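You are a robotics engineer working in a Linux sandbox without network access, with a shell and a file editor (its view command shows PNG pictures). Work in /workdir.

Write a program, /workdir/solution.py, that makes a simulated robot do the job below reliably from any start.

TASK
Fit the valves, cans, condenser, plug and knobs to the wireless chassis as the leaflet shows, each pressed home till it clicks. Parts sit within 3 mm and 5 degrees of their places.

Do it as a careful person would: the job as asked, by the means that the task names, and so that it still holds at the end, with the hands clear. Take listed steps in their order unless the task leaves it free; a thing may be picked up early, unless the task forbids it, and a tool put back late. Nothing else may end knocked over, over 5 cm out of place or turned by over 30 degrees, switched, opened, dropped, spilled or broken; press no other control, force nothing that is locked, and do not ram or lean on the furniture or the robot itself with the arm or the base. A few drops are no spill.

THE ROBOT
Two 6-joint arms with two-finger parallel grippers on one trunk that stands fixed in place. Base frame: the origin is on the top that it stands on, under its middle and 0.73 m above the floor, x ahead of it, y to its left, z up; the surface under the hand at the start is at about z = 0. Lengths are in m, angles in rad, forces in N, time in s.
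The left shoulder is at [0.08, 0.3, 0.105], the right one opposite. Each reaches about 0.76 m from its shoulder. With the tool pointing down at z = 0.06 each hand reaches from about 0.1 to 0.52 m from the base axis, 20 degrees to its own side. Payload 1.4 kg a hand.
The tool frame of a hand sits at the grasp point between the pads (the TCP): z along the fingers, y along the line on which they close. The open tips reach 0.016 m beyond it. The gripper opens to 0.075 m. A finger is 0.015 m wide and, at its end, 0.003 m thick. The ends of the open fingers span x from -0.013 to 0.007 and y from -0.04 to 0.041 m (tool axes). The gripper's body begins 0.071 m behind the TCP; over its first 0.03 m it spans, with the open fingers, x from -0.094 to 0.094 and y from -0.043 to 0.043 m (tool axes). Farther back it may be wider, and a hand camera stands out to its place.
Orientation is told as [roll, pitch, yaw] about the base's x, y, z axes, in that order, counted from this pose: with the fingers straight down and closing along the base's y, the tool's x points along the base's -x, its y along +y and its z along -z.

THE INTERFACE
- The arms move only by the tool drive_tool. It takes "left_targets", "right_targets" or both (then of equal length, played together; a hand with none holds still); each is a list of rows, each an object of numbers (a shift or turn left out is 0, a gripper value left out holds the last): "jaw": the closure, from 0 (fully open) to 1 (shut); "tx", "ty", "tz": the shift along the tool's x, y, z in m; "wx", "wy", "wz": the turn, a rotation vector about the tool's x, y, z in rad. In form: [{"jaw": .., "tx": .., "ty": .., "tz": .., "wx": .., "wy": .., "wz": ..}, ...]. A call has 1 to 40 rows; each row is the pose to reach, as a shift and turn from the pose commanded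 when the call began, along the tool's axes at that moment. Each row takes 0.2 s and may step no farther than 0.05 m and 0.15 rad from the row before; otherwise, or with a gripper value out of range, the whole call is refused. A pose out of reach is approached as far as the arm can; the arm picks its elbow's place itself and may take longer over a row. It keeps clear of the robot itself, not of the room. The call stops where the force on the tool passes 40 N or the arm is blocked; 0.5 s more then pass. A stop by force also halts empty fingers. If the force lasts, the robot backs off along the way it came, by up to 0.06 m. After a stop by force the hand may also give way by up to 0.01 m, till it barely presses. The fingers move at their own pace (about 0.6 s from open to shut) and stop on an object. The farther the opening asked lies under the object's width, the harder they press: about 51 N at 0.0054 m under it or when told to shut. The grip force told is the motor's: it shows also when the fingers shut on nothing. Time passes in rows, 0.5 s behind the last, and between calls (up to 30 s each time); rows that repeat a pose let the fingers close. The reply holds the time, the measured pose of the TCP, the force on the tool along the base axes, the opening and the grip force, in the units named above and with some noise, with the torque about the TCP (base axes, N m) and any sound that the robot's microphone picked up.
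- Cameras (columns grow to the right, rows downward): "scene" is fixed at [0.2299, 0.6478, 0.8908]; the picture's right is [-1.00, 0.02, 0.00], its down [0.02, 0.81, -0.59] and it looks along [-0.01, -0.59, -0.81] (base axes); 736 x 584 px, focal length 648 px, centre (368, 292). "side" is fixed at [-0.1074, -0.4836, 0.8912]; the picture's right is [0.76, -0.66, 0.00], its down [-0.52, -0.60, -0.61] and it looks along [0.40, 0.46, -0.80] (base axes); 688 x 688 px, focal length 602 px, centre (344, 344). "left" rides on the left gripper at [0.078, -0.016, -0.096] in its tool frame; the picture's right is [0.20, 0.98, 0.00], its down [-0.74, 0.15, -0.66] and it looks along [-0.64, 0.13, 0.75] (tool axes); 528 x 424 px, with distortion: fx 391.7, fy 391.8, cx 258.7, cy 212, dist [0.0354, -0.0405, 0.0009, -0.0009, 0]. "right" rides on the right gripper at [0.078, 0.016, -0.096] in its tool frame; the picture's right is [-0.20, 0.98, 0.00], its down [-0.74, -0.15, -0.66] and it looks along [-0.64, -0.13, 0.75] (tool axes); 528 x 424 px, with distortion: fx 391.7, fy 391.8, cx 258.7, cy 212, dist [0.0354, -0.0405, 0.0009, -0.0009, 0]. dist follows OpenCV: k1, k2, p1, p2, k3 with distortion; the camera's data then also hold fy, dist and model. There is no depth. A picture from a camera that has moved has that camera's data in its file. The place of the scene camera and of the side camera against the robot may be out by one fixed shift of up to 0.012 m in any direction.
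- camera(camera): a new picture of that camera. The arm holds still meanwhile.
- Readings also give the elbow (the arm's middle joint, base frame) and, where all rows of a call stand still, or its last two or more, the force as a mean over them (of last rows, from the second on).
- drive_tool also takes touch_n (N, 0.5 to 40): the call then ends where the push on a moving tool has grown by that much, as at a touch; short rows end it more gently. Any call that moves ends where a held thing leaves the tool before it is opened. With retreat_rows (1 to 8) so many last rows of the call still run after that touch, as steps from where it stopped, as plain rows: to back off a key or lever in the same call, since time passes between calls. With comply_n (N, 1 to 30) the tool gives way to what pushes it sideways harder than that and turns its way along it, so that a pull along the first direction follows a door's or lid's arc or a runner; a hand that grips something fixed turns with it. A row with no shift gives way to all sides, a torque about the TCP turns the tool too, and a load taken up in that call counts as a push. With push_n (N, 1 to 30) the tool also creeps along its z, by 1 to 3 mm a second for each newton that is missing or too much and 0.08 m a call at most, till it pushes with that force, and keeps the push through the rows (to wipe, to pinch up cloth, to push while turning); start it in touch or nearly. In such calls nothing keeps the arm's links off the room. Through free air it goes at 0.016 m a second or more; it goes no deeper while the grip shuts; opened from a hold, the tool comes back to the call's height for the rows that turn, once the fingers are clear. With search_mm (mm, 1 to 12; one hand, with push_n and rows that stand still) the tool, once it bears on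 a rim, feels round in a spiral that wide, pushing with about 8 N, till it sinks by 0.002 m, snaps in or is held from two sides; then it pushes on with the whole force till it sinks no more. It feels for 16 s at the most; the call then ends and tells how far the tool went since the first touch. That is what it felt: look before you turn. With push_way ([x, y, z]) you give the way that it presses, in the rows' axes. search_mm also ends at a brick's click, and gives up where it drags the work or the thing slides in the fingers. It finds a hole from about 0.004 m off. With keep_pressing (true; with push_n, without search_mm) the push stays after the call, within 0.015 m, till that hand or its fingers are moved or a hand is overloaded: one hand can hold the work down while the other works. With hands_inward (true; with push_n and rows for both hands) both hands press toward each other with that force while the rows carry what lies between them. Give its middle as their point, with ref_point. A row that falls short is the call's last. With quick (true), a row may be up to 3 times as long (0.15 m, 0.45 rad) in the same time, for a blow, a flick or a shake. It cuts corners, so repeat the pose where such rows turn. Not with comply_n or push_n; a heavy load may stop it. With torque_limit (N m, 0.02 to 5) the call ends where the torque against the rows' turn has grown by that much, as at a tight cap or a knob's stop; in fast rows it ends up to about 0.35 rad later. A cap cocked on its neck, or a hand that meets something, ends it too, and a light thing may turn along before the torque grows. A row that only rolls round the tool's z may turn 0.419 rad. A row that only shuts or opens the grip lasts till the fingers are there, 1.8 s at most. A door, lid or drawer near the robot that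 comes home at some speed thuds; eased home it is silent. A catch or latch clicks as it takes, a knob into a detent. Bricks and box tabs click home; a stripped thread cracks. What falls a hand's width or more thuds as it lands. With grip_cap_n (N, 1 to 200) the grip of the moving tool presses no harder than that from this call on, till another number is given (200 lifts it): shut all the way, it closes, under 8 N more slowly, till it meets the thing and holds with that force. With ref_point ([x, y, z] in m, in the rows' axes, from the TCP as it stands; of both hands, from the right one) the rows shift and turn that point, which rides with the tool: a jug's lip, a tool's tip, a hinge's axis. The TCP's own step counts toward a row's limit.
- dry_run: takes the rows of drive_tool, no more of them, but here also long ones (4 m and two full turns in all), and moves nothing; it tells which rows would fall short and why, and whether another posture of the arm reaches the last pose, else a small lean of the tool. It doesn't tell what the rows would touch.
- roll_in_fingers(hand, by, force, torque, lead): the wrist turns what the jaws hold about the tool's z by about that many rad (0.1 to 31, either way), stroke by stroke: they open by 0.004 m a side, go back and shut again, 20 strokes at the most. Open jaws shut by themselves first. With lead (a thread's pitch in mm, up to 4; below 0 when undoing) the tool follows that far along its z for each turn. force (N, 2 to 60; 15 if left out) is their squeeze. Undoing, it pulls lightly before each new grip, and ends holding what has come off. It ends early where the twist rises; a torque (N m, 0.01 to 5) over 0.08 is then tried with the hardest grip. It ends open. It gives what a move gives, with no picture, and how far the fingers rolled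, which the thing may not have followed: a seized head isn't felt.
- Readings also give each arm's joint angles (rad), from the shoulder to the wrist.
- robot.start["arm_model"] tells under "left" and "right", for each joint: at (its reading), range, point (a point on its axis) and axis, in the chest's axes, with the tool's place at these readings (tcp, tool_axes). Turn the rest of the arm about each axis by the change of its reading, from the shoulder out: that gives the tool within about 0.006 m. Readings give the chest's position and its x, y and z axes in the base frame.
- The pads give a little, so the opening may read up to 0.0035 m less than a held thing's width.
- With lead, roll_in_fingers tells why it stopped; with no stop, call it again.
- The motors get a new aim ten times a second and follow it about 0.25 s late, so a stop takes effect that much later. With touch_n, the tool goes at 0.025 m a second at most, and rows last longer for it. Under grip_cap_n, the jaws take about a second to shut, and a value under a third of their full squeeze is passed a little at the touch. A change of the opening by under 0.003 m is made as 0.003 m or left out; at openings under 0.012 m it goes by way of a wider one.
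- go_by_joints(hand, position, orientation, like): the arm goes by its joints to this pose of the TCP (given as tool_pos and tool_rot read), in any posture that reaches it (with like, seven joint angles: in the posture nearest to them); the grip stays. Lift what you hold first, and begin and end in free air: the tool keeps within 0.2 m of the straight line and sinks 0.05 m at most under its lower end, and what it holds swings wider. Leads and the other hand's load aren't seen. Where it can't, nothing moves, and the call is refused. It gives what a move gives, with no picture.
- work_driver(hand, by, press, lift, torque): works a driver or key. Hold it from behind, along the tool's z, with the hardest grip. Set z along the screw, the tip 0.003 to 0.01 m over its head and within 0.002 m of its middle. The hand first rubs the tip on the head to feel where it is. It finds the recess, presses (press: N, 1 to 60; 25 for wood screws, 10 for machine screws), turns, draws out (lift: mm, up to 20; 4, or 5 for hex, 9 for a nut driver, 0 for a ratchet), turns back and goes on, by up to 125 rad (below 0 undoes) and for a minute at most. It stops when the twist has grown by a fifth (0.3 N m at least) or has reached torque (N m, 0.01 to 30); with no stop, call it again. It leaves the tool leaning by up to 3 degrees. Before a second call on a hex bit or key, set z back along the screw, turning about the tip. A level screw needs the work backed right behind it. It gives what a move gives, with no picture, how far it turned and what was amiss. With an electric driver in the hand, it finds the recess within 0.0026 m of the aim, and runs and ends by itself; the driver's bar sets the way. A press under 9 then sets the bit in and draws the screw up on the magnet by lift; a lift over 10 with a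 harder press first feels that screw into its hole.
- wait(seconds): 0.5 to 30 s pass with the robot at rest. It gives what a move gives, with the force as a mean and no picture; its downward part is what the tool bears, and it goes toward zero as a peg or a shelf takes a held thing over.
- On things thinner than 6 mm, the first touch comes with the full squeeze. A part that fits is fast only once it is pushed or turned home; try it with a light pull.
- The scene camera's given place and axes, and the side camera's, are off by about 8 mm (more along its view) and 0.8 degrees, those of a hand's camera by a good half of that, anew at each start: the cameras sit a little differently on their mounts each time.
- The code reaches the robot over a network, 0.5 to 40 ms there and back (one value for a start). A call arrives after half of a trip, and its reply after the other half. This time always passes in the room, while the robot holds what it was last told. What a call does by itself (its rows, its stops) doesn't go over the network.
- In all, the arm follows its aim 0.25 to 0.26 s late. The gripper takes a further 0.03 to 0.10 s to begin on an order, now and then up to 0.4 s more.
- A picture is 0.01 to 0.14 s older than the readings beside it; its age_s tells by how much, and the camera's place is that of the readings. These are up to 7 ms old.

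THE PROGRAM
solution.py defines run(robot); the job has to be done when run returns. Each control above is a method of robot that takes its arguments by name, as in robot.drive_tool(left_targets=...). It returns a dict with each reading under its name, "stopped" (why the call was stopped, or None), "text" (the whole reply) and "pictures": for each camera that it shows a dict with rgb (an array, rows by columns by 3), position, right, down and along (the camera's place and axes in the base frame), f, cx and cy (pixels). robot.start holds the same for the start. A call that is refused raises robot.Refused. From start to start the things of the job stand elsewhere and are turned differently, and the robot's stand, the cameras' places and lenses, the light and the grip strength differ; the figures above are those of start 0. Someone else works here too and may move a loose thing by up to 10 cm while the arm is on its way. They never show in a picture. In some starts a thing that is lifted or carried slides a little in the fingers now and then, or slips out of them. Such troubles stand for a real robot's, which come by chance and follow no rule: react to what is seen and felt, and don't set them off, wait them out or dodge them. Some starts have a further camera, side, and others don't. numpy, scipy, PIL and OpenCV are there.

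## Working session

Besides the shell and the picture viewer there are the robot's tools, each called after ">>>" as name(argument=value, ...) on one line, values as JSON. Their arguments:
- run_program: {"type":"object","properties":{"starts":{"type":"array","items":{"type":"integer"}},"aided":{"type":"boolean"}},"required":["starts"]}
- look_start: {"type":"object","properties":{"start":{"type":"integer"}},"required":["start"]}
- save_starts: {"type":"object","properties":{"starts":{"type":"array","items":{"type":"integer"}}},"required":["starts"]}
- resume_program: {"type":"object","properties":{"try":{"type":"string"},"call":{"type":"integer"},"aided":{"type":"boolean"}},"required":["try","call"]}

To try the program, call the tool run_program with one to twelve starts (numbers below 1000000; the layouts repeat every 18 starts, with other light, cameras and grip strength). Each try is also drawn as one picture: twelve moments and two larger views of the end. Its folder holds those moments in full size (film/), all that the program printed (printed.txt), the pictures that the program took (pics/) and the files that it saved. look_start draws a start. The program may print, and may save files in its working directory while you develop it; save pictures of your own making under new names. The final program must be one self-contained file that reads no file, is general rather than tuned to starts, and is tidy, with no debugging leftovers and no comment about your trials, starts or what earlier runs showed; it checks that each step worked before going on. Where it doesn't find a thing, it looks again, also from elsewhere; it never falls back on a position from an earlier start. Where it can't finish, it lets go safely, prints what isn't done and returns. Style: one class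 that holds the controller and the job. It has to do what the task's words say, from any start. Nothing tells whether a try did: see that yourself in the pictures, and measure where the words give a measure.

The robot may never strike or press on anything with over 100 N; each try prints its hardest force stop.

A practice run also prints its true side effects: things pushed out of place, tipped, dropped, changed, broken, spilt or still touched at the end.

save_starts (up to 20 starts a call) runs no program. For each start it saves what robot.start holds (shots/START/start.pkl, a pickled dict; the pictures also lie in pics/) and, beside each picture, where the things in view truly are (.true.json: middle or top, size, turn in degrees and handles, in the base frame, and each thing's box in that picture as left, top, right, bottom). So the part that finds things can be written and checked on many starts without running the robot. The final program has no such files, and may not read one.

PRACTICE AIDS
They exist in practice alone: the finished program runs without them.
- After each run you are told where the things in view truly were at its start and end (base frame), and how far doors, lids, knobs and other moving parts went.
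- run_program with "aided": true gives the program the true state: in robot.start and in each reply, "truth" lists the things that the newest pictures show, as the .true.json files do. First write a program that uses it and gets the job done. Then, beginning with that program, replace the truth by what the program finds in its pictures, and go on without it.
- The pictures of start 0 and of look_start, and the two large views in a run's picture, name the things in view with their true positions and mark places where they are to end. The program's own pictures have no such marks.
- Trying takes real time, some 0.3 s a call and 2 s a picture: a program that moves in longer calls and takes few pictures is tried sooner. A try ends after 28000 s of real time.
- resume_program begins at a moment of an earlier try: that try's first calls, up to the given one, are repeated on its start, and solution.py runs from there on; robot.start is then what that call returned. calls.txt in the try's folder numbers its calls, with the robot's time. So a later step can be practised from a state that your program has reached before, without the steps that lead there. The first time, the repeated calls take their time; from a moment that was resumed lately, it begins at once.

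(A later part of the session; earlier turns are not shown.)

```bash
cd /workdir && cat src/b_xgrips.py src/c_motion.py
```

```text
# ---- Grips. A grip is the tool's pose in the part's frame ----

SWEEP = 0.003        # the least that each finger stands off a part before it closes
APPROACH = 0.055     # the hand comes to a grip in a straight line from so far back
LIFT = 0.05
ROLL = 0.014         # how far a part is rolled clear; the fingertips go twice as far
PASSING_COST, ASIDE_COST = 1.5, 6
GUESSED, SEEN, FELT = 0.003, 0.001, 0.0001             # how well a part's distance from the camera is known
TOUCH, PRESSES = 6, (11, 15, 18, 21, 24, 27, 30, 33)   # N
PULLS = (-8, -12, -15, -18, -21, -24)
CROOKED = np.radians(4.2)
ATTEMPTS, PATIENCE = 16, 9000                          # for each step; s for the whole job


def tightness(gap, wanted, least):
    """A cost that grows as a gap falls under what is wanted, and has no end under the least."""
    return np.where(gap < least, np.inf, np.maximum(1 - gap / wanted, 0) ** 2)


def repeat_costs(hand, part, tools):
    """A cost for poses of the tool like those that have been tried with this part."""
    return sum(1.5 * np.exp(-(norm(to_vector(inverse(tool) @ tools) * np.repeat((1, 0.04), 3)) / 0.015) ** 2)
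               for tried_hand, tool in part.tried if tried_hand == hand)


def batches(chosen):
    """The indices of the chosen ones, a thousand at a time."""
    indices = np.flatnonzero(chosen)
    return [indices[first:first + 1000] for first in range(0, len(indices), 1000)]


def judge_grips(shape, poses):
    """The opening of each grip, and a cost for how little of the part the pads hold."""
    heights = np.arange(0.5, shape.length / MM, 1.0)
    halves = MM * np.array([np.interp(heights, *np.transpose(side)[::-1]) for side in shape.sides])
    halves = halves[(np.abs(poses[:, 0, 1]) > 0.7) * (len(halves) - 1)]
    x, _, z = np.moveaxis(place(inverse(poses), MM * heights[:, None] * (0, 0, 1)), -1, 0)
    back, front, _ = finger_section(z)
    inset = np.minimum(np.minimum(x - back, front - x), FINGER[-1, 0] - z)
    half = (halves * (inset > -0.002)).max(1)
    held = ((inset > 0.0015) & (x > -0.012) & (z > -0.018) & (halves > half[:, None] - 0.0005)).sum(1)
    palm = np.min([gap_to(each, place(inverse(poses), part_balls(shape)[:, :3])).min(-1) for each in PALM], 0)
    lengthwise = np.abs(poses[:, 2, 1]) > 0.7
    return (np.where(lengthwise, shape.length, 2 * half),
            np.where(lengthwise, 1.5, 2 * tightness(held * (half > 0), 18, 5)) + tightness(palm, 0.015, 0.006))


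@functools.cache
def grips_of(name):
    """All sound grips of a part, but for its spin. Slant is the angle between tool and part, nought from the top."""
    shape = SHAPES[name]
    height, slant, depth, spin = grid(np.arange(0.002, shape.length, 0.003 if shape.length < 0.04 else 0.005),
                                      np.radians(np.arange(-180, 180, 10)), (0, -0.004, -0.008, -0.011),
                                      np.pi / 2 * np.arange(len(shape.sides)))
    poses = shift(z=height) @ turn("z", spin) @ DOWN @ turn("y", -slant) @ shift(z=depth)
    sound = np.isfinite(judge_grips(shape, poses)[1]) & ((np.abs(np.sin(slant)) > 0.4) | (depth == 0) | (shape.length < 0.04))
    side, depth = grid((-1, 1), (0, -0.005, -0.01) if shape.round and shape.length < 0.065 else [])
    by_the_ends = shift(z=shape.length / 2) @ turn("x", side * np.pi / 2) @ shift(z=depth)
    return grip_table(shape, np.vstack([poses[sound], by_the_ends]))


def grip_table(shape, poses):
    widths, costs = judge_grips(shape, poses)
    slants = np.where(np.abs(poses[:, 2, 1]) > 0.7, np.pi, np.arctan2(-poses[:, 2, 0], -poses[:, 2, 2]))
    return Record(poses=poses, widths=widths, costs=costs, slants=slants)


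def spins_of(shape, count):
    """Turns about a part's axis that leave it as it was."""
    return turn("z", circle_of(count if shape.round else 2))


def spread_out(grips, costs, count):
    """The cheapest grips that differ from each other."""
    marks, costs, chosen = place(grips.poses, np.array([(0, 0, 0), (0.02, 0, -0.03)])), costs.copy(), []
    while len(chosen) < count and np.isfinite(costs.min()):
        chosen.append(costs.argmin())
        apart = norm(marks - marks[chosen[-1]]).max(1)
        costs += np.where(apart < 0.003, np.inf, 0.5 * np.exp(-(apart / 0.012) ** 2))
    return np.array(chosen, int)


def gap_in_passing(giver, first, second, first_widths, second_widths):
    """The least gap between two grippers with these poses in one frame."""
    gaps = []
    for hand, pose, own, other in ((giver, inverse(second) @ first, first_widths, second_widths),
                                   (OTHER[giver], inverse(first) @ second, second_widths, first_widths)):
        balls = [place_balls(pose, each) for each in (finger_balls(own, FINE_MARKS, SWEEP), palm_balls(hand)[::2])]
        gaps.append(gap_to_gripper(np.float32(np.concatenate(balls, -2)), np.float32(other), SWEEP))
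    return np.minimum(*gaps)


class Trouble(Exception):
    """A step didn't go as planned; the job looks round and tries again."""


class Assembler:
    """Drives both arms and does the job."""

    def __init__(self, robot):
        self.robot, self.random = robot, np.random.default_rng(0)
        self.arms = {hand: Record(
            joints=None, aim=None, aim_known=False, lag=np.zeros(6), friction=np.ones(6),
            mount=inverse(tool_reading(robot.start, hand)) @ camera_pose(robot.start["pictures"][hand]),
            errors=np.zeros(18), cast_odds=[], opening=FULL_OPENING, part=None, grip=None) for hand in SIDES}
        self.stands = {hand: Record(shape=ARM_FOOT, pose=arm_base(hand)) for hand in SIDES}
        self.pole = Record(shape=CAMERA_POLE, pose=np.eye(4))
        self.fixtures = {name: Record(name=name, shape=shape, pose=None, hand=None) for name, shape in FIXTURES.items()}
        self.parts = [Record(name=step.name, shape=SHAPES[step.name], pose=None, last_seen=None, hand=None,
                             rating=0.0, votes=0.0, tried=[], setbacks=0) for step in STEPS]
        self.chassis, self.sightings, self.clutter, self.clicks = self.fixtures["chassis"], [], None, 0
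        self.chassis_doubted, self.undone = False, list(STEPS)
        self.note(robot.start)

    # ---- Where the arms are. Errors: joint offsets, the camera's mount, the arm's stand ----

    def note(self, reply):
        self.reply = reply
        heard = str(reply.get("heard"))
        self.clicks += heard.count("snap") + heard.count("click") - heard.count("pop")
        for hand, arm in self.arms.items():
            arm.opening = reply[hand + "_opening"]
            self.note_pose(hand, tool_reading(reply, hand))

    def note_pose(self, hand, reading):
        arm, joints = self.arms[hand], solve_joints(inverse(arm_base(hand)) @ reading)[0]
        if arm.joints is not None:
            moved = joints - arm.joints
            arm.lag = np.clip(arm.lag - moved * (np.abs(moved) > 0.0015), -PLAY, PLAY)
        arm.joints = joints
        if arm.part:
            arm.part.pose = self.tool(hand) @ inverse(arm.grip)

    def frames(self, hand, joints, errors=None):
        errors = self.arms[hand].errors if errors is None else errors
        base = arm_base(hand) @ from_vector(errors[12:])
        return [base @ frame for frame in arm_frames(joints + errors[:6])]

    def tool(self, hand):
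        return self.frames(hand, self.arms[hand].joints + self.arms[hand].lag)[3]

    def camera(self, hand, joints, errors=None):
        errors = self.arms[hand].errors if errors is None else errors
        return self.frames(hand, joints, errors)[3] @ self.arms[hand].mount @ from_vector(errors[6:12])

    def joints_for(self, hand, tools):
        """The joints that put the tool there, and how far they stay from their limits."""
        errors = self.arms[hand].errors
        joints, margin = solve_joints(inverse(arm_base(hand) @ from_vector(errors[12:])) @ tools)
        joints = joints - errors[:6]
        return joints, np.minimum(margin, np.minimum(joints - JOINT_LOW, JOINT_HIGH - joints).min(-1))

    # ---- Room ----

    def things(self, but=()):
        return [thing for thing in [*self.fixtures.values(), *self.parts]
                if thing.pose is not None and not thing.hand and not any(thing is other for other in but)]

    def gap_to_things(self, balls, things):
        """The least gap between each set of balls and the table or any of the things."""
        centres, radii = balls[..., :3].reshape(-1, 3), balls[..., 3].ravel()
        gaps = np.minimum(centres[:, 2] - radii, FAR)
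        for thing in things:
            tall = place(thing.pose, thing.shape.bounds.centre + thing.shape.bounds.half * CORNERS)
            low, high = tall.min(0) - FAR - 0.04, tall.max(0) + FAR + 0.04
            near = np.flatnonzero((centres[:, 2] < high[2]) & (centres[:, 1] > low[1]) & (centres[:, 1] < high[1]))
            local = place(inverse(thing.pose), centres[near])
            close = gap_to(thing.shape.bounds, local) - radii[near] < gaps[near]
            near, local = near[close], local[close]
            for each in thing.shape.pieces if len(near) else ():
                gaps[near] = np.minimum(gaps[near], gap_to(each, local) - radii[near])
        return gaps.reshape(balls.shape[:-1]).min(-1)

    def hand_balls(self, hand, opening=None):
        """The gripper in the tool's frame; as it is now, with what it holds, if no opening is given."""
        arm = self.arms[hand]
        balls = [finger_balls(arm.opening if opening is None else opening), palm_balls(hand)]
        if opening is None and arm.part:
            balls.append(place_balls(inverse(arm.grip), part_balls(arm.part.shape)))
        return np.vstack(balls)

    def arm_balls(self, hand, joints, hand_balls):
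        return [place_balls(frame, balls) for frame, balls in zip(self.frames(hand, joints), LINK_BALLS + [hand_balls])]

    def own_room(self, hand, joints):
        """The gap between the gripper and the robot's body, less what the robot keeps free by itself."""
        upper, *_, gripper = self.arm_balls(hand, joints, self.hand_balls(hand, FULL_OPENING)[::2])
        gaps = [(gap_to(each, place(inverse(body.pose), gripper[..., :3])) - gripper[..., 3]).min(-1)
                for body in (self.stands[hand], self.pole) for each in body.shape.pieces]
        return np.min([gap_between(gripper, upper), *gaps], 0) - 0.012

    def room(self, hand, joints, hand_balls, things, other_joints=None):
        """The least gap that the arm leaves to the things, to itself and to the other arm, for each posture."""
        upper, fore, wrist, gripper = self.arm_balls(hand, joints, hand_balls)
        moving = np.concatenate([upper[..., 4:, :], fore, wrist, gripper], -2)
        gap = self.gap_to_things(moving, things + [self.pole, self.stands[OTHER[hand]]])
        gap = np.min([gap, self.gap_to_things(gripper, [self.stands[hand]]), self.own_room(hand, joints)], 0)
        if other_joints is not None:
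            other = np.vstack(self.arm_balls(OTHER[hand], other_joints, self.hand_balls(OTHER[hand])))
            middle = moving[..., :3].mean(-2)
            other = other[cdist(other[:, :3], middle.reshape(-1, 3)).min(1) < 0.45]
            if len(other):
                gap = np.minimum(gap, gap_between(moving, other))
        return gap

    def free_room(self, hand, joints):
        """Two gaps for the arm as it is now: to all that is known, and to where things may be."""
        gripper = self.hand_balls(hand)
        balls = np.concatenate(self.arm_balls(hand, joints, gripper)[1:], -2)
        gap = self.room(hand, joints, gripper, self.things(), self.arms[OTHER[hand]].joints)
        return np.stack([gap, np.minimum(self.gap_to_clutter(balls), self.gap_to_unseen(balls))], -1)

    def gap_to_unseen(self, balls):
        """The least gap between each set of balls and where the leaflet or a loose part may be, found or moved."""
        x, _, z, radius = np.moveaxis(balls, -1, 0)
        gaps = 0.87 * (0.44 - x) + 0.5 * z if self.fixtures["leaflet"].pose is None else 1 + 0 * z
        for part in self.parts:
            if part.pose is None:
                gaps = np.minimum(gaps, z - 0.1)
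            elif not part.hand:
                corners = place(part.pose, part_balls(part.shape)[:, :3])
                beside = norm(balls[..., :2] - corners[:, :2].mean(0)) - 0.14
                gaps = np.minimum(gaps, np.maximum(beside, z - corners[:, 2].max()))
        return (gaps - radius).min(-1)

    def gap_to_clutter(self, balls):
        """The least gap between each set of balls and whatever else lies on the table."""
        if self.clutter is None:
            return (balls[..., 2] - balls[..., 3]).min(-1) - 0.1
        index = np.clip(np.round((balls[..., :3] - FIRST_CELL) / CELL), 0, np.subtract(CELLS, 1)).astype(int)
        outside = np.maximum(norm(balls[..., :3] - FIRST_CELL - CELL * index) - CELL, 0)
        gaps = self.clutter[tuple(np.moveaxis(index, -1, 0))]
        return (np.where(gaps > 0, np.hypot(gaps, outside), gaps + outside) - balls[..., 3]).min(-1)

    # ---- Moves ----

    def drive(self, hand, aims, opening=None, pace=1.0):
        """Leads the motors through these aims, in rows as short as they need to be."""
        arm, rows = self.arms[hand], []
        for start, end in zip([arm.aim, *aims], aims):
            tools = arm_frames(np.linspace(start, end, 9))[3]
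            steps = to_vector(inverse(tools[:-1]) @ tools[1:])
            length = 8 * max(norm(steps[:, :3]).max() / 0.045, norm(steps[:, 3:]).max() / 0.135)
            rows += list(np.linspace(start, end, 2 + int(length / pace))[1:])
        jaw = {} if opening is None else {"jaw": float(np.clip(1 - opening / FULL_OPENING, 0, 1))}
        for first in range(0, len(rows), 20):
            chunk = np.array(rows[first:first + 20])
            steps = to_vector(inverse(arm_frames(arm.aim)[3]) @ arm_frames(chunk)[3]).tolist()
            targets = [dict(zip(("tx", "ty", "tz", "wx", "wy", "wz"), step), **jaw) for step in steps]
            self.note(self.robot.drive_tool(**{hand + "_targets": targets}))
            arm.aim = chunk[-1]
            if self.reply["stopped"] or "out of reach" in self.reply["text"]:
                reason = self.reply["stopped"] or "a pose was out of reach"
                for each in (hand, OTHER[hand]):
                    self.reset_aim(each)
                raise Trouble(reason)
            if arm.part and arm.opening < 0.004:
                raise Trouble(f"the {arm.part.name} slipped out")

    def reset_aim(self, hand):
        """Rows count from the pose last commanded, which a stop leaves unknown; this commands a known one."""
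        arm = self.arms[hand]
        arm.aim, arm.aim_known = arm.joints, False
        pose = arm_base(hand) @ arm_frames(arm.aim)[3]
        try:
            self.note(self.robot.go_by_joints(
                hand=hand, position=pose[:3, 3].tolist(), like=self.reply[hand + "_joint angles"],
                orientation=Rotation.from_matrix(pose[:3, :3] @ DOWN[:3, :3]).as_euler("xyz").tolist()))
            arm.aim_known = not self.reply["stopped"]
        except self.robot.Refused:
            pass

    def route(self, hand, goal):
        """Postures that lead to the goal through free air, or None."""
        start = self.arms[hand].joints
        tight = self.free_room(hand, np.array([start, goal]))
        nodes, checked = np.array([start, goal]), {}
        for scatter in (0, 0.25, 0.5, 0.8):
            if scatter:
                ends = np.array([start, goal, (start + goal) / 2, rest_posture(hand)])
                extra = np.repeat(ends, 40, 0) + self.random.normal(0, scatter, (160, 6)) * (0.6, 0.6, 0.6, 1, 1, 1)
                extra = np.clip(extra, JOINT_LOW + 0.1, JOINT_HIGH - 0.08)
                extra = extra[solve_joints(arm_frames(extra)[3])[1] > 0.05]
                nodes = np.vstack([nodes, extra[self.free_room(hand, extra).min(-1) > 1.5 * BERTH]])
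            costs = cdist(nodes * JOINT_REACH, nodes * JOINT_REACH) + 0.02
            for (i, j), clear in checked.items():
                costs[i, j] *= clear
            for _ in range(120):
                before = dijkstra(costs, indices=0, return_predecessors=True)[1]
                if before[1] < 0:
                    break
                chain = [1]
                while chain[0]:
                    chain.insert(0, before[chain[0]])
                for i, j in zip(chain, chain[1:]):
                    if (i, j) not in checked:
                        checked[i, j] = self.is_clear(hand, nodes[i], nodes[j], [start, goal], tight)
                    if not checked[i, j]:
                        costs[i, j] = 0
                        break
                else:
                    return nodes[chain[1:]]
        return None

    def is_clear(self, hand, start, end, ends, tight):
        """Whether a straight way keeps its berth; near ends that have less, it needs no more than they have."""
        way = np.linspace(start, end, 3 + int(np.abs(end - start) @ JOINT_REACH / 0.02))
        needed = np.minimum(tight, BERTH) - 0.002 + (np.abs(way[:, None] - ends) @ JOINT_REACH)[..., None] * (0.1, 0.15)
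        return bool((self.free_room(hand, way) >= np.minimum(needed.min(1), BERTH)).all())

    def travel(self, hand, goal):
        route = self.route(hand, goal)
        if route is None:
            raise Trouble(f"no free way for the {hand} arm")
        self.follow(hand, route)

    def follow(self, hand, route):
        """Goes along a route, easing into each of its postures."""
        arm, aims = self.arms[hand], []
        for start, end in zip([arm.joints, *route], route):
            lead = self.lead(hand, end, np.clip((end - start) / 0.02, -1, 1))
            last = max(0.0, 1 - 0.03 / (np.abs(end - start) @ JOINT_REACH + 1e-9))
            aims += [start + lead, start + last * (end - start) + lead, end + lead, end + lead]
        self.drive(hand, aims, pace=0.8)
        if not arm.aim_known:
            self.reset_aim(hand)

    def way_out(self, hand, tool, ways):
        """The nearest pose in free air that lies along one of these straight ways from a pose of the tool."""
        lengths = np.arange(0, 0.125, 0.01)
        tools = shift(*np.moveaxis(unit(np.array(ways))[:, None] * lengths[:, None], -1, 0)) @ tool
        joints, margin = self.joints_for(hand, tools)
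        room = self.free_room(hand, joints)
        worth = np.minimum(room, BERTH + 0.004) + 2 * np.minimum.accumulate(np.minimum(room, BERTH), 1)
        worth = worth @ (1, 0.15) - 0.01 * lengths
        worth[:, 1:][np.minimum.accumulate(margin[:, 1:], 1) < 0.03] = -np.inf
        return tools.reshape(-1, 4, 4)[worth.argmax()]

    def approach(self, hand, tool, ways):
        """Travels to free air near a pose, then comes in along one of these ways out."""
        self.travel(hand, self.joints_for(hand, self.way_out(hand, tool, ways))[0])
        self.slide(hand, tool)

    def back_out(self, hand):
        """Draws the hand out into free air: at first upward if it holds a part, else backward."""
        back = -self.tool(hand)[:3, 2]
        for ways in ([UP if self.arms[hand].part else back], [UP, UP + back, back]):
            self.slide(hand, self.way_out(hand, self.tool(hand), ways))

    def park(self, hand):
        if np.abs(self.arms[hand].joints - rest_posture(hand)).max() > 0.06:
            self.travel(hand, rest_posture(hand))

    def lead(self, hand, joints, ways):
        """How far beyond these joints the motors must aim, for each to get there moving its way."""
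        loads = loads_on(joints)
        return ways * (FRICTION + LOAD_FRICTION * np.abs(loads)) * self.arms[hand].friction + 0.0004 * loads

    def force_leads(self, hand, joints, grips):
        """How far beyond these joints the motors must aim, for each newton along x, y and z at a held part's foot."""
        feet = (self.frames(hand, probed(joints))[3] @ inverse(grips)[..., None, :, :])[..., :3, 3]
        return (feet[..., 1:, :] - feet[..., :1, :]) / 1e-5 / STIFFNESS[:, None]

    def press_lead(self, hand, force):
        """The lead that presses the held part down, and as little aside as the wrist's strength allows."""
        leads = self.force_leads(hand, self.arms[hand].joints, self.arms[hand].grip)
        excess = (-force * leads[:, 2] - np.clip(-force * leads[:, 2], -LEAD_LIMITS, LEAD_LIMITS))[3:5]
        return leads @ np.r_[np.clip(np.linalg.pinv(leads[3:5, :2]) @ -excess, -5, 5), -force]

    def steps_to(self, hand, tool):
        """Joint steps to a near pose. Each joint that moves lands a little off, so no more move than is worth it."""
        arm = self.arms[hand]
        points = self.frames(hand, probed(arm.joints))[3] @ (inverse(arm.grip) if arm.part else np.eye(4))
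        slopes = (to_vector(inverse(points[0]) @ points[1:]) / 1e-5 * (1, 1, 0.5, 0.06, 0.06, 0.04)).T
        miss = slopes @ (self.joints_for(hand, tool)[0] - arm.joints - arm.lag)
        steps = JOINT_SETS * (np.linalg.pinv(slopes * JOINT_SETS[:, None]) @ miss)
        return steps[np.argmin(norm(steps @ slopes.T - miss) ** 2 + JOINT_SETS @ (SCATTER * norm(slopes.T)) ** 2)]

    def nudge(self, hand, steps=np.zeros(6), force=0.0):
        """Moves some joints a little and eases the others, pressing the held part down with that force."""
        arm, ways = self.arms[hand], np.sign(steps)
        goal = arm.joints + np.abs(ways) * arm.lag + steps + ways * PLAY
        aim = goal + self.lead(hand, goal, ways) + (self.press_lead(hand, force) if force else 0)
        self.drive(hand, [(arm.aim + aim) / 2, aim, aim], pace=0.4)
        return ways * (goal - arm.joints)

    def settle(self, hand, tool, within=0.001, tries=4, free=True):
        """Brings the tool, or the foot of the part in it, close to a near pose. In free air it learns the friction."""
        arm = self.arms[hand]
        point = inverse(arm.grip) if arm.part else np.eye(4)
        for _ in range(tries):
            miss, steps = to_vector(inverse(tool @ point) @ self.tool(hand) @ point), self.steps_to(hand, tool)
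            if not steps.any() or norm(miss[:3] * (1, 1, 0.6)) < within and norm(miss[3:]) < 18 * within:
                return
            short = self.nudge(hand, steps)
            arm.friction = np.clip(arm.friction + 8 * free * np.clip(short, -0.005, 0.005), 0.4, 2.5)

    def slide(self, hand, tool, step=0.008):
        """Moves the tool along a straight line."""
        start = self.tool(hand)
        way = to_vector(inverse(start) @ tool)
        length = max(norm(way[:3]), 0.15 * norm(way[3:]))
        if length < 0.003:
            return
        joints, margin = self.joints_for(hand, start @ from_vector(np.linspace(0, 1, 2 + int(length / step))[:, None] * way))
        if margin[1:].min() < min(margin[0], 0) - 0.005:
            raise Trouble("a straight move leaves the arm's reach")
        rate = np.clip(np.diff(joints, axis=0) / 0.0007, -1, 1)
        lead = self.lead(hand, joints[1:], rate) + rate * PLAY
        aims = [joints[0] + lead[0], *(joints[1:] + lead), joints[-1] + lead[-1]]
        self.drive(hand, np.clip(aims, JOINT_LOW - 0.03, JOINT_HIGH + 0.03))

    def set_jaws(self, hand, opening):
        self.drive(hand, [self.arms[hand].aim] * 4, opening)
```

```bash
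cd /workdir && cat src/d_scene.py
```

```text
    # ---- Looking ----

    def look(self, hand):
        picture = self.robot.camera(camera=hand)["pictures"][hand]
        self.note_pose(hand, camera_pose(picture) @ inverse(self.arms[hand].mount))
        return self.view_of(hand, picture, {name: (arm.joints + arm.lag, arm.opening) for name, arm in self.arms.items()})

    def view_of(self, hand, picture, postures):
        """The first few pictures of a camera also tell its colour cast."""
        lens, tone = straighten(picture)
        height, width = np.array(tone.shape[:2]) // COARSE
        shades = shade_of(tone[:height * COARSE, :width * COARSE].reshape(height, COARSE, width, COARSE, 3).mean((1, 3)))
        odds = self.arms[hand].cast_odds
        if len(odds) < 6:
            odds.append(colour_odds(np.float32(shades[2:height // 2:9, 4::9].reshape(-1, 3) - CASTS[:, None])).max(-1).sum(-1))
        likeness = likeness_of(shades - CASTS[sum(odds).argmax()])
        return self.locate(Record(hand=hand, lens=lens, tone=tone, likeness=likeness, postures=postures))

    def locate(self, view):
        """Gives a view its camera's pose and the depth of the robot in it, by the latest calibration."""
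        view.camera, solids = self.camera(view.hand, view.postures[view.hand][0]), []
        for hand, (joints, opening) in view.postures.items():
            balls = self.arm_balls(hand, joints, palm_balls(hand))
            solids += solids_of(finger_pieces(opening), self.frames(hand, joints)[3])
            solids += ball_solids(np.vstack(balls[:2] if hand == view.hand else balls))
            solids += solids_of(ARM_FOOT.pieces, self.stands[hand].pose)
        height, width = view.likeness.shape[:2]
        depth = first_hit(view.camera[:3, 3], rays_of(view, *grid(np.arange(height), np.arange(width))), solids)[0]
        view.depth = cv2.erode(np.float32(depth).reshape(height, width), np.ones((3, 3)), borderType=cv2.BORDER_REPLICATE)
        view.depth[int(0.88 * height):] = 0   # the lowest rows show the gripper's own body
        return view

    def survey(self, hand, spots, count, distances=(0.22, 0.34), lowest=0.8, hiding=()):
        """Yields views that together show the spots from several sides, none looking flatter than lowest."""
        self.park(OTHER[hand])
        arm, tries = self.arms[hand], 12000
        heading, roll = self.random.uniform(-np.pi, np.pi, (2, tries))
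        aimed = shift(*spots[self.random.integers(len(spots), size=tries)].T) @ turn("z", heading)
        aimed = aimed @ turn("y", np.pi / 2 + self.random.uniform(lowest, np.pi / 2, tries)) @ turn("z", roll)
        cameras = aimed @ shift(z=-self.random.uniform(*distances, tries)) @ turn("x", -0.17)
        joints, margin = self.joints_for(hand, cameras @ inverse(arm.mount))
        chosen = np.flatnonzero((margin > 0.08) & (np.abs(joints[:, 4]) < 1.2))[:500]
        chosen = chosen[self.free_room(hand, joints[chosen]).min(-1) > 1.25 * BERTH] if len(chosen) else chosen
        joints, local = joints[chosen], place(inverse(cameras[chosen]), spots)
        across, down = np.moveaxis(local[..., :2] / np.maximum(local[..., 2:], 0.01), -1, 0)
        shown = (np.abs(across) < 0.58) & (down > -0.46) & (down < np.where(np.abs(across) < 0.14, 0.3, -0.06))
        eyes, solids = cameras[chosen, :3, 3], solids_in(hiding)
        shown &= np.array([first_hit(spot, eyes - spot, solids)[0] > 1 for spot in spots]).T
        worth = shown * np.minimum(distances[0] / norm(local), 1)
        rays, fresh, novel = unit(spots - eyes[:, None]), np.ones(worth.shape), np.ones(len(joints))
        while count and novel.any():
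            gain = (worth * fresh).sum(1) * novel * np.exp(-0.25 * np.abs(joints - arm.joints) @ JOINT_REACH)
            best = np.argmax(gain + 1e-9 * novel)
            novel *= 1 - np.exp(-(norm(joints - joints[best]) / 0.9) ** 2)
            route = self.route(hand, joints[best])
            if route is not None:
                self.follow(hand, route)
                fresh *= 1 - worth[best] * (0.4 + 0.6 * np.exp(-(norm(rays - rays[best]) / 0.4) ** 2))
                count -= 1
                yield self.look(hand)

    # ---- Calibration on the chassis and the boards ----

    def fit_fixture(self, view, fixture, reach=0):
        """Where one view shows a fixture, seeking it that many pixels off, or None."""
        if fixture.pose is None or len(outline(view, fixture.shape, fixture.pose)[0]) < 100:
            return None
        guess = Record(shape=fixture.shape, pose=slide_onto(view, fixture, reach) if reach else fixture.pose)
        found = fit([view], guess, view.camera @ SIGHTING_POINT, np.repeat((0.01, 0.04) if reach else (0.004, 0.015), 3),
                    (5, 4, 3, 2, 1.5), (0.0004, 0.002),
                    self.things(but=[fixture]) + [part for part in self.parts if part.hand])
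        return found if found.match > 0.75 and found.count > 80 else None

    def sight(self, view, fixture, reach=0):
        """Keeps where the camera was against a fixture, if the view shows it."""
        found = self.fit_fixture(view, fixture, reach)
        if found:
            self.sightings.append(Record(hand=view.hand, name=fixture.name, joints=view.postures[view.hand][0],
                                         seen=inverse(found.pose) @ view.camera @ SIGHTING_POINT,
                                         weight=np.linalg.cholesky(found.information + 1e-3 * np.eye(6)).T))
        return found is not None

    def calibrate(self):
        """Finds the arms' errors and the fixtures' places that best explain all sightings."""
        names = list(dict.fromkeys(each.name for each in self.sightings))
        poses, groups = np.array([self.fixtures[name].pose for name in names]), []
        for index, hand in enumerate(SIDES):
            rows = [(names.index(each.name), each.joints, each.seen, each.weight) for each in self.sightings if each.hand == hand]
            groups += [(hand, slice(18 * index, 18 * index + 18), *map(np.array, zip(*rows)))] if rows else []

        def moved(values):
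            x, y, heading = values[36:].reshape(-1, 3).T
            return poses @ shift(x, y) @ turn("z", heading)

        def misfits(values):
            result = [values[:36] / np.tile(ERROR_SPREAD, 2), values[36:] / 0.1]
            for hand, errors, which, joints, seen, weight in groups:
                miss = inverse(moved(values)[which] @ seen) @ self.camera(hand, joints, values[errors]) @ SIGHTING_POINT
                result.append((weight @ to_vector(miss)[..., None]).ravel())
            return np.concatenate(result)

        start = np.r_[self.arms["left"].errors, self.arms["right"].errors, np.zeros(3 * len(names))]
        values = least_squares(misfits, start, loss="soft_l1", f_scale=2.5, x_scale=0.01, max_nfev=30).x
        self.arms["left"].errors, self.arms["right"].errors = values[:18], values[18:36]
        for name, pose in zip(names, moved(values)):
            self.fixtures[name].pose = pose

    # ---- Finding things ----

    def find_fixture(self, fixture, views, cells):
        """Seeks a fixture that stands on the table, and notes its pose if its edges fit."""
        shape, best, slope = fixture.shape, None, LEAFLET_SLOPE * (fixture.name == "leaflet")
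        x, y, heading = (self.random.uniform(*bounds, 30000) for bounds in BOUNDS[fixture.name])
        poses = shift(x, y) @ turn("z", heading) @ turn("x", slope)
        for pose in search(cells, LEAFLET_FOOT if slope else shape, poses, (0.006, 0.006, 0, 0, 0, 0.04), self.random,
                           6 if slope else 3, shape.bounds.half * CORNERS, 1):
            guess = Record(shape=shape, pose=pose)
            if len(views) == 1:
                guess.pose = slide_onto(views[0], guess, 30)
            loose = 0.03 if len(views) == 1 else 0.005
            found = fit(views, guess, origin_of(pose), (0.01, 0.01, loose / 3, loose, loose, 0.05), (8, 6, 4, 3, 2, 1.5),
                        others=self.things(but=[fixture]))
            if found.count > 300 and (best is None or found.match > best.match):
                best = found
        if best is None or best.match < (0.6 if "board" in fixture.name else 0.85):
            return False
        fixture.pose = best.pose if slope else on_table(best.pose)
        return True

    def fit_part(self, views, shape, pose, others, blurs=(6, 4, 3, 2, 1.3), spread=(0.005, 0.15), most=10):
        """Fits a resting part in the nearest views that show it, and rates the fit by its edges and colours."""
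        middle = pose @ shift(z=shape.length / 2)
        depths = [(middle[:3, 3] - view.camera[:3, 3]) @ view.camera[:3, 2] for view in views]
        views = [views[k] for k in np.argsort(depths) if 0.04 < depths[k] < 0.45 and shows(views[k], middle[:3, 3])]
        if not views:
            return Record(shape=shape, pose=pose, rating=0.0, count=0)
        others = [other for other in others if gap_to(other.shape.bounds, place(inverse(other.pose), middle[:3, 3])) < 0.12]
        spread = np.repeat(spread, 3) * (1, 1, 1, 1, 1, 1e-3 if shape.round else 1)
        found = fit(views[:most], Record(shape=shape, pose=pose), middle, spread, blurs, others=others)
        colour, around = colour_match(views[:most], found, others)
        found.rating = (0.5 * found.match + 0.25 * colour + 0.3 * min(around, 0.8)) * found.count / (found.count + 10)
        found.rating -= min(20 * max(abs(self.height_over_ground(found)) - 0.003, 0), 0.15)
        return found

    def height_over_ground(self, part):
        """How far a part floats over the table, a board or the deck; below nought if it is sunk into one."""
        corners = place(part.pose, np.vstack([each.corners for each in part.shape.pieces]))
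        corners = np.vstack([corners, (corners + corners[::-1]) / 2, (corners + np.roll(corners, 32, 0)) / 2])
        grounds = [each for each in self.fixtures.values() if each.name != "leaflet" and each.pose is not None]
        return min([corners[:, 2].min()] + [gap_to(each.shape.pieces[0], place(inverse(each.pose), corners)).min()
                                            for each in grounds])

    def offers_for(self, shape, views, cells, known, count):
        """Fits of a shape at the places that have its colours, each the best of many ways to lie or stand."""
        looks = cells.colours[..., :11, [each.colour for each in shape.pieces]].sum(-1) * (cells.seen[..., :11] > 0.8)
        odds = np.float64(looks.ravel()) ** 2 + 1e-12
        spots = np.unravel_index(self.random.choice(odds.size, 30000, p=odds / odds.sum()), looks.shape)
        stances, middle = stances_of(shape), shift(z=shape.length / 2)
        poses = shift(*(FIRST_CELL + CELL * np.transpose(spots)).T) @ self.random.choice(stances, 30000)
        poses = search(cells, shape, poses, (0.004, 0.004, 0.003, 0.1, 0.1, 0.15), self.random, 6 * count, middle[None, :3, 3], 1.6)

        def best_of(guesses, most):
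            rough = [self.fit_part(views, shape, guess, known, (6, 4, 2.5), (0.005, 0.25), 4) for guess in guesses]
            return [self.fit_part(views, shape, each.pose, known) for each in sorted(rough, key=lambda each: -each.rating)[:most]]

        tried = [np.zeros(3)]
        for pose in [each.pose for each in best_of(poses, count) if each.rating > 0.6] + list(poses[:count - 2]):
            if norm(tried - (pose @ middle)[:3, 3]).min() > 0.012:
                tried.append((pose @ middle)[:3, 3])
                best = max(best_of([pose, *origin_of(pose @ middle) @ stances], 3), key=lambda each: each.rating)
                yield self.polish(views, best, known) if best.rating > 0.65 else best

    def polish(self, views, found, others, margin=0.0):
        """A fit may have caught on an edge beside the right one, so it is tried again from poses near by."""
        middle = shift(z=found.shape.length / 2)
        steps = [np.eye(4), DOWN, shift(z=0.007), shift(z=-0.007), *turn("x", [0.4, -0.4]), *turn("y", [0.4, -0.4])]
        steps = steps[:4] if found.shape.length > 0.04 else steps
        trials = [self.fit_part(views, found.shape, found.pose @ middle @ step @ inverse(middle), others, (4, 2.5, 1.7, 1.3))
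                  for step in steps]
        return max([found, *trials], key=lambda each: each.rating + margin * (each is found))

    def find_parts(self, views):
        """Seeks the lost parts anywhere that the views show. The best fit is taken first, and so on."""
        for count, least in ((2, 0.84), (4, 0.8), (6, 0.76)):
            known, lost = self.things(), [part.name for part in self.parts if part.pose is None]
            if not lost:
                return
            cells = gather(views, known)
            offers = [(name, offer) for name in dict.fromkeys(lost)
                      for offer in self.offers_for(SHAPES[name], views, cells, known, count * lost.count(name))]
            for name, offer in sorted(offers, key=lambda each: -each[1].rating):
                wanted = [part for part in self.parts if part.name == name and part.pose is None]
                middle = place_balls(offer.pose, np.array([(*offer.shape.bounds.centre, 0)]))
                if wanted and offer.rating > least and self.gap_to_things(middle, self.things()) > 0.002:
                    self.accept(wanted[0], offer, views)

    def accept(self, part, found, views):
        """Takes a fit as the part's place, set down on what it rests on."""
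        part.votes *= 0 if part.pose is None else np.sign(part.pose[:3, 2] @ found.pose[:3, 2])
        height = self.height_over_ground(found)
        part.pose, part.rating = shift(z=-height * (height < 0.003)) @ found.pose, found.rating
        self.tell_ends(part, views, part.pose)

    def lose(self, part):
        if part.hand:
            self.arms[part.hand].part = None
        part.last_seen, part.pose, part.hand = part.pose[:2, 3], None, None

    def tell_ends(self, part, views, seen):
        """Turns a can, which these views show at that pose, end for end if its dot says so. Tells whether it did."""
        if part.name == "can":
            part.votes += sum(dot_votes(view, seen, solids_in(self.things(but=[part]))) for view in views)
        if part.votes >= 0:
            return False
        part.pose, part.votes = part.pose @ shift(z=part.shape.length) @ DOWN, -part.votes
        if part.hand:
            self.arms[part.hand].grip = inverse(part.pose) @ self.tool(part.hand)
        return True

    def map_clutter(self, views):
        """Notes how far each cell is from the heaps of cells through which nothing known shows."""
        cells = gather(views, self.things())
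        filled = ndimage.binary_opening((cells.seen > 0.5) & (cells.colours[..., 0] < 0.15), np.ones((3, 3, 2)))
        filled &= np.cumsum((cells.seen > 0.5) & ~filled, axis=2) < 5
        filled[..., 12:] = False
        self.clutter = CELL * (ndimage.distance_transform_edt(~filled) - ndimage.distance_transform_edt(filled))

    # ---- Surveys ----

    def learn_arm(self, hand):
        """Calibrates an arm on the chassis, which is first sought if need be. Gives the views that it took."""
        views = []
        for view in self.survey(hand, MIDDLE_SPOTS, 10, (0.3, 0.36), 0.9):
            views.append(view)
            if self.chassis.pose is not None or self.find_fixture(self.chassis, [view], gather([view], [])):
                if self.sight(view, self.chassis, 50):
                    self.calibrate()
            if sum(each.hand == hand for each in self.sightings) == 2:
                break
        else:
            raise Trouble("the chassis wasn't found")
        for view in self.survey(hand, place(self.chassis.pose, DECK_SPOTS), 6, (0.16, 0.28), 0.55):
            views.append(view)
            if self.sight(view, self.chassis, 24):
                self.calibrate()
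        return views

    def survey_table(self):
        """Finds the chassis, the boards, the leaflet, the parts and whatever else lies about."""
        views = []
        for hand in SIDES:
            views += self.learn_arm(hand)
            views += self.survey(hand, LEAFLET_SPOTS, 2, (0.35, 0.5), 0.1)
            views += self.survey(hand, TABLE_SPOTS[SIDES[hand] * TABLE_SPOTS[:, 1] > 0.1], 9)
        for view in views:
            self.locate(view)
        for hand in ("left", "right", None):
            cells = gather(views, self.things())
            for fixture in self.fixtures.values():
                if fixture.pose is None:
                    self.find_fixture(fixture, views, cells)
            if hand is None or self.fixtures["leaflet"].pose is not None:
                break
            views += self.survey(hand, LEAFLET_SPOTS, 3, (0.3, 0.45), 0.3)
        self.find_parts(views)
        self.sightings = []
        for view, fixture in itertools.product(views, self.fixtures.values()):
            if fixture.name != "leaflet":
                self.sight(view, fixture)
        self.calibrate()
        for view in views:
            self.locate(view)
        for part in self.parts:
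            self.refit(views, [part])
        for hand in SIDES:
            if any(part.pose is None for part in self.parts):
                seen = gather(views, self.things()).seen[(*np.int32((TABLE_SPOTS - FIRST_CELL) / CELL).T,)]
                own = np.flatnonzero(SIDES[hand] * TABLE_SPOTS[:, 1] > 0)
                views += self.survey(hand, TABLE_SPOTS[own[np.argsort(seen[own])[:len(own) // 2]]], 5, lowest=0.7)
        self.find_parts(views)
        self.map_clutter(views)

    def refit(self, views, parts):
        """Fits parts anew, the first in any case and the others if these views are no worse. What is gone is lost."""
        for part in parts:
            if part.pose is not None and not part.hand:
                others = self.things(but=[part])
                found = self.fit_part(views, part.shape, part.pose, others)
                if found.count > 80:
                    found = self.polish(views, found, others, 0.025)
                    if found.rating > (0.72 if part is parts[0] else part.rating - 0.02):
                        self.accept(part, found, views)
                    elif part is parts[0] or found.rating < 0.62:
                        self.lose(part)

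    def inspect(self, part):
        """Looks at a part and its neighbours from close by."""
        middle = (part.pose @ shift(z=part.shape.length / 2))[:3, 3]
        spots = place(part.pose, np.outer((0, 0.5, 1), part.shape.length * UP)) + 0.004 * UP
        views = list(self.survey("left" if middle[1] > 0 else "right", spots, 3, (0.16, 0.27), 0.7, self.things(but=[part])))
        self.refit(views, [part] + [other for other in self.things(but=[part, *self.fixtures.values()])
                                    if norm(other.pose[:3, 3] - middle) < 0.12])

    def seek(self, part):
        """Looks for a lost part round its last place, then all over the table."""
        views, last_seen, part.last_seen = [], part.last_seen, None
        for reach in (0.13, 0.26, 2) if last_seen is not None else [2]:
            spots = TABLE_SPOTS[norm(TABLE_SPOTS[:, :2] - (0 if last_seen is None else last_seen)) < reach]
            for hand, side in SIDES.items():
                own = spots[side * spots[:, 1] > 0]
                if len(own) > len(spots) / 6:
                    views += self.survey(hand, own, 3 + len(own) // 14, lowest=0.7)
            self.refit(views, [part] + self.parts)
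            self.find_parts(views)
            if part.pose is not None:
                return
        raise Trouble(f"the {part.name} wasn't found")

    def find_chassis_again(self, hand):
        """Makes sure of the chassis's place, in case it has been moved."""
        for view in self.survey(hand, (place(self.chassis.pose, DECK_SPOTS) + MIDDLE_SPOTS.mean(0)) / 2, 6, (0.3, 0.36), 0.9):
            if self.fit_fixture(view, self.chassis) or self.find_fixture(self.chassis, [view], gather([view], [])):
                self.see_chassis(view)
                self.chassis_doubted = False
                return

    def see_chassis(self, view):
        """Where a view shows the chassis, which is noted if it has shifted."""
        found = self.fit_fixture(view, self.chassis) or self.fit_fixture(view, self.chassis, 30)
        if not found:
            held = solids_in([part for part in self.parts if part.hand])
            self.chassis_doubted = len(outline(view, self.chassis.shape, self.chassis.pose, held)[0]) > 200
            if self.chassis_doubted:
                raise Trouble("the chassis isn't where it was")
            return self.chassis.pose
        if norm(place(found.pose, DECK_SPOTS) - place(self.chassis.pose, DECK_SPOTS)).mean() > 0.005:
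            self.chassis.pose = on_table(found.pose)
        return found.pose

    def see_part(self, view, part, pose, pivot, spread, depth, jumps=()):
        """Where one view shows a part that is about at this pose.

        It may stray from there about the pivot's axes by the spread, but only by depth along the line of sight,
        unless it fits far better after one of the jumps. A part that is mostly hidden is taken to be there.
        """
        others, best, ray = self.things(but=[part]), Record(rating=-1), unit(pivot[:3, 3] - view.camera[:3, 3])
        if len(outline(view, part.shape, pose, solids_in(others))[0]) < max(0.45 * len(outline(view, part.shape, pose)[0]), 12):
            return pose
        steps = np.vstack([np.zeros(6), 2 * np.diag(spread), -2 * np.diag(spread)])
        steps[:, :3] -= np.outer(steps[:, :3] @ (ray @ pivot[:3, :3]), ray @ pivot[:3, :3])
        steps = steps[np.r_[True, np.tile(np.array(spread) > np.repeat((0.0015, 0.04), 3), 2)]]
        narrow, wide = (2.5, 2, 1.7, 1.3), (7, 5, 3.5, 2.5, 1.7, 1.3)
        trials = [(np.zeros(6), narrow, 0)] + [(step, wide, 0.02) for step in steps] + [(jump, wide, 0.06) for jump in jumps]
        for step, blurs, margin in trials:
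            if best.rating + margin < 0.95:
                guess = Record(shape=part.shape, pose=pivot @ from_vector(step) @ inverse(pivot) @ pose)
                found = fit([view], guess, pivot, spread, blurs, (0.0002, 0.001), others, ray / depth)
                found.rating = 0.7 * found.match + 0.3 * colour_match([view], found, others)[0]
                best = found if found.rating > best.rating + margin else best
        self.seen = best
        if best.rating < (0.55 if part.hand else 0.65):
            if not part.hand:
                self.lose(part)
            raise Trouble(f"the {part.name} isn't where it was")
        return best.pose
```

```bash
cd /workdir && cat src/e_plan.py
```

```text
    # ---- Planning: how to take a part, to pass it on and to put it in ----

    def path_costs(self, hand, paths, widths, things, costs, groups):
        """Adds to each cost that of leading the hand along a path which starts at a grip.

        Of each group of paths only the cheapest is kept.
        """
        joints, margin = self.joints_for(hand, paths)
        costs = costs + 3 * tightness(margin.min(1), 0.2, 0.03)
        for steps, wanted in ((slice(0, 1), 0.0045), (slice(1, None), 0.008)):
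            for some in batches(np.isfinite(costs)):
                fingers = place_balls(paths[some, steps], finger_balls(widths[some], FINE_MARKS, SWEEP)[:, None])
                costs[some] += 4 * tightness(self.gap_to_things(fingers, things).min(1), wanted, -SWEEP)
                costs[some] += np.clip(0.3 - self.gap_to_clutter(fingers[:, 0]) / 0.015, 0, 2)
        for some in batches(np.isfinite(costs)):
            gap = self.room(hand, joints[some][:, [0, -1]], palm_balls(hand), things, rest_posture(OTHER[hand]))
            costs[some] += 4 * tightness(gap.min(1), 0.018, 0.004)
            costs[some] += np.clip(0.3 - self.gap_to_clutter(place_balls(paths[some, 0], palm_balls(hand))) / 0.015, 0, 3)
        best = costs.reshape(groups, -1).argmin(1) + np.arange(groups) * (len(costs) // groups)
        return Record(costs=costs[best], tools=paths[best, 0], index=best)

    def pick_costs(self, hand, part, grips, but=()):
        """For each grip, the cheapest way to reach it where the part lies and to lift the part."""
        tools = (part.pose @ spins_of(part.shape, 24) @ grips.poses[:, None]).reshape(-1, 4, 4)
        paths = np.stack([tools, tools @ shift(z=-0.006), tools @ shift(z=-0.02), shift(z=0.02) @ tools,
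                          shift(z=LIFT) @ tools, tools @ shift(z=-APPROACH)], 1)
        each = len(tools) // len(grips.poses)
        costs = np.repeat(grips.costs, each) + 0.5 * tightness(-tools[:, 2, 2], 1, 0.45) + 4 * tools[:, 2, 1] ** 2
        costs[np.abs(tools[:, 2, 1]) > 0.6] = np.inf
        costs += repeat_costs(hand, part, tools)
        return self.path_costs(hand, paths, np.repeat(grips.widths, each), self.things(but=[part, *but]), costs,
                               len(grips.poses))

    def least_pick_cost(self, part, but=()):
        return min(30, *(self.pick_costs(hand, part, grips_of(part.name), but).costs.min() for hand in SIDES))

    def rolls_of(self, part):
        """Yields ways to roll a lying part to either side under the shut fingertips, with the cost of its grip there."""
        corners, things = place(part.pose, part_balls(part.shape)[:, :3]), self.things(but=[part])
        lying = on_table(part.pose @ turn("y", -np.pi / 2))
        top = np.r_[(part.pose @ shift(z=0.6 * part.shape.length))[:2, 3], corners[:, 2].max()]
        leans, spins = grid((0, 0.25, 0.5), circle_of(12))
        for side in (-1, 1) if abs(part.pose[2, 2]) < 0.5 else ():
            way = side * ROLL * lying[:3, 1]
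            rolled = Record(name=part.name, shape=part.shape, pose=shift(*way) @ part.pose, tried=[])
            upper = place_balls(rolled.pose, part_balls(part.shape))[corners[:, 2] > corners[:, 2].mean() - 0.004]
            cost = self.least_pick_cost(rolled, [part]) + 10 * tightness(self.gap_to_things(upper, things) + 0.004, 0.006, 0)
            tools = shift(*top - 0.25 * way - lying[:3, 3]) @ lying @ turn("x", -side * leans) @ turn("z", spins)
            tools = tools @ DOWN @ shift(z=-FINGER[-1, 0])
            paths = np.stack([shift(*step) @ tools for step in (0 * UP, 0.02 * UP, 2 * way, 2 * way + LIFT * UP)], 1)
            for hand in SIDES:
                costs = cost + 0.5 * leans + repeat_costs(hand, part, tools)
                best = self.path_costs(hand, paths, np.zeros(len(tools)), things, costs, 1)
                yield Record(cost=best.costs[0], hand=hand, tool=best.tools[0], way=way)

    def sight_gaps(self, hand, tools, part, step):
        """How far the things that stand on the chassis keep from the camera's line of sight to a seat."""
        eyes, foot = (tools @ self.arms[hand].mount)[:, None, :3, 3], (self.chassis.pose @ step.seat)[:3, 3] + step.rim * UP
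        shares = np.broadcast_to(np.linspace(0.15, 0.7, 6)[:, None], (len(tools), 6, 1))
        cone = np.concatenate([eyes + shares * (foot - eyes), shares * part.shape.bounds.half[1]], -1)
        return self.gap_to_things(cone, [self.chassis])

    def put_costs(self, hand, part, grips, step):
        """For each grip, the cheapest way to lower the part to its seat in view, to press it home and to leave it."""
        chassis, spins = self.chassis, spins_of(part.shape, 24)
        tools = (chassis.pose @ step.seat @ spins @ grips.poses[:, None]).reshape(-1, 4, 4)
        held = np.repeat(grips.poses, len(spins), 0)
        top = np.maximum(step.clear + 0.01, part.shape.length + 0.022 - held[:, 2, 3])
        paths = shift(z=np.c_[0 * top, 0 * top + 0.006, top / 2, top]) @ tools[:, None]
        costs = grips.costs + tightness(grips.slants + 0.8, 0.8, 0) + 4 * tightness(1.1 - grips.slants, 0.75, 0)
        costs = np.repeat(costs, len(spins)) + repeat_costs(hand, part, tools)
        joints, margin = self.joints_for(hand, tools)
        costs[margin < 0.03] = np.inf
        for some in batches(np.isfinite(costs)):
            seen = place(inverse(tools[some] @ self.arms[hand].mount) @ chassis.pose, chassis.shape.edges[::8, :3])
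            seen = (np.abs(seen[..., 0]) < 0.62 * seen[..., 2]) & (np.abs(seen[..., 1] / seen[..., 2] + 0.22) < 0.28)
            leads = -self.force_leads(hand, joints[some], held[some])[..., 2]
            aims = joints[some] + np.clip(31 * leads, -LEAD_LIMITS, LEAD_LIMITS)
            costs[some] += 2 * tightness(seen.mean(1), 0.2, 0) + 6 * tightness(1 / np.abs(leads / LEAD_LIMITS).max(1) - 12, 20, 0)
            costs[some] += 3 * tightness(self.own_room(hand, aims), 0.02, 0)
            costs[some] += 3.5 * tightness(self.sight_gaps(hand, tools[some], part, step) + 0.015, 0.03, -1).clip(0, 1)
            costs[some] += tightness(np.minimum(aims - JOINT_LOW, JOINT_HIGH - aims).min(1), 0.05, 0.02)
        return self.path_costs(hand, paths, np.repeat(grips.widths, len(spins)), self.things(but=[part]), costs,
                               len(grips.poses))

    def best_pass(self, giver, part, firsts, first_costs, seconds, second_costs):
        """The cheapest way to pass a part from one of the first grips to one of the second, or None."""
        spins = spins_of(part.shape, 12)
        i, j, k = grid(spread_out(firsts, first_costs, 24), spread_out(seconds, second_costs, 30), np.arange(len(spins)))
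        first, second, costs = firsts.poses[i], spins[k] @ seconds.poses[j], first_costs[i] + second_costs[j]
        gaps, best = np.full(len(i), FAR), None
        totals = np.where((first[:, :3, 2] * second[:, :3, 2]).sum(1) < 0.6, costs, np.inf)
        for most, back_first, back_second in ((len(i), 0, 0), (600, 0, 0.012), (400, 0.012, 0), (300, 0, 0.03), (200, 0.03, 0)):
            totals[np.argsort(totals)[most:]] = np.inf
            for some in batches(np.isfinite(totals)):
                gaps[some] = np.minimum(gaps[some], gap_in_passing(
                    giver, first[some] @ shift(z=-back_first), second[some] @ shift(z=-back_second),
                    firsts.widths[i[some]], seconds.widths[j[some]]))
                totals[some] = costs[some] + 4 * tightness(gaps[some], 0.011, 0.001)
        for n in np.argsort(totals)[:60]:
            if totals[n] < (best.cost - 0.2 if best else np.inf):
                meeting = self.meeting(giver, first[n], second[n])
                if meeting and (best is None or totals[n] + meeting.cost < best.cost):
                    best = Record(cost=totals[n] + meeting.cost, first=i[n], second=second[n], width=seconds.widths[j[n]],
                                  pose=meeting.pose)
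        return best

    def meeting(self, giver, first, second, count=4000):
        """The best pose in the air for a part that both hands hold by these grips, or None."""
        poses = shift(*self.random.uniform((0.2, -0.18, 0.15), (0.44, 0.18, 0.32), (count, 3)).T)
        poses[:, :3, :3] = Rotation.from_quat(self.random.normal(size=(count, 4))).as_matrix()
        costs, postures, things = 3 * (poses[:, 2, 3] - 0.15), {}, self.things()
        for hand, grip in ((giver, first), (OTHER[giver], second)):
            postures[hand], margin = self.joints_for(hand, poses[:, None] @ grip @ shift(z=[0, -APPROACH]))
            costs += 2 * tightness(margin.min(1), 0.25, 0.08) + 0.5 * np.maximum(np.abs(postures[hand][:, 0, 4]) - 1, 0)
        live = np.argsort(costs)[:min(30, np.isfinite(costs).sum())]
        if not len(live):
            return None
        links = {}
        for hand in SIDES:
            balls = self.hand_balls(hand, 0.05)
            costs[live] += 2 * tightness(self.room(hand, postures[hand][live], balls, things).min(1), FAR, BERTH)
            links[hand] = self.arm_balls(hand, postures[hand][live, 0], balls)
        for hand in SIDES:
            gap = gap_between(np.concatenate(links[hand][:3], -2), np.concatenate(links[OTHER[hand]], -2))
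            costs[live] += 2 * tightness(gap, FAR, 0.012)
        best = live[costs[live].argmin()]
        return Record(cost=costs[best], pose=poses[best]) if np.isfinite(costs[best]) else None

    def plan(self, part, step=None):
        """The cheapest way on for a part that lies or is held: to its seat, to the other hand, or only aside."""
        grips = grips_of(part.name)
        puts = functools.cache(lambda hand: self.put_costs(hand, part, grips, step))
        if part.hand:
            firsts = grip_table(part.shape, self.arms[part.hand].grip[None])
            firsts.costs[:], firsts.widths[:] = np.minimum(firsts.costs, 2), self.arms[part.hand].opening + 0.0015
            picks = {part.hand: Record(costs=firsts.costs, tools=self.tool(part.hand)[None])}
        else:
            firsts, picks = grips, {hand: self.pick_costs(hand, part, grips) for hand in SIDES}
        plans = [Record(cost=pick.costs.min() + ASIDE_COST, hand=hand, first=pick.costs.argmin(), put=None, passing=None)
                 for hand, pick in picks.items()]
        hands = sorted((hand for hand in picks if step and np.isfinite(picks[hand].costs.min())),
                       key=lambda hand: picks[hand].costs.min())
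        for hand in hands:
            put = self.put_costs(hand, part, firsts, step) if part.hand else puts(hand)
            costs = picks[hand].costs + put.costs
            plans.append(Record(cost=costs.min(), hand=hand, first=costs.argmin(), put=put.tools[costs.argmin()], passing=None))
        for hand in hands:
            if picks[hand].costs.min() + PASSING_COST < min(each.cost for each in plans):
                passing = self.best_pass(hand, part, firsts, picks[hand].costs, grips, puts(OTHER[hand]).costs + PASSING_COST)
                if passing:
                    plans.append(Record(cost=passing.cost, hand=hand, first=passing.first, put=None, passing=passing))
        best = min(plans, key=lambda each: each.cost)
        best.tool, best.width = picks[best.hand].tools[best.first], firsts.widths[best.first]
        return best
```

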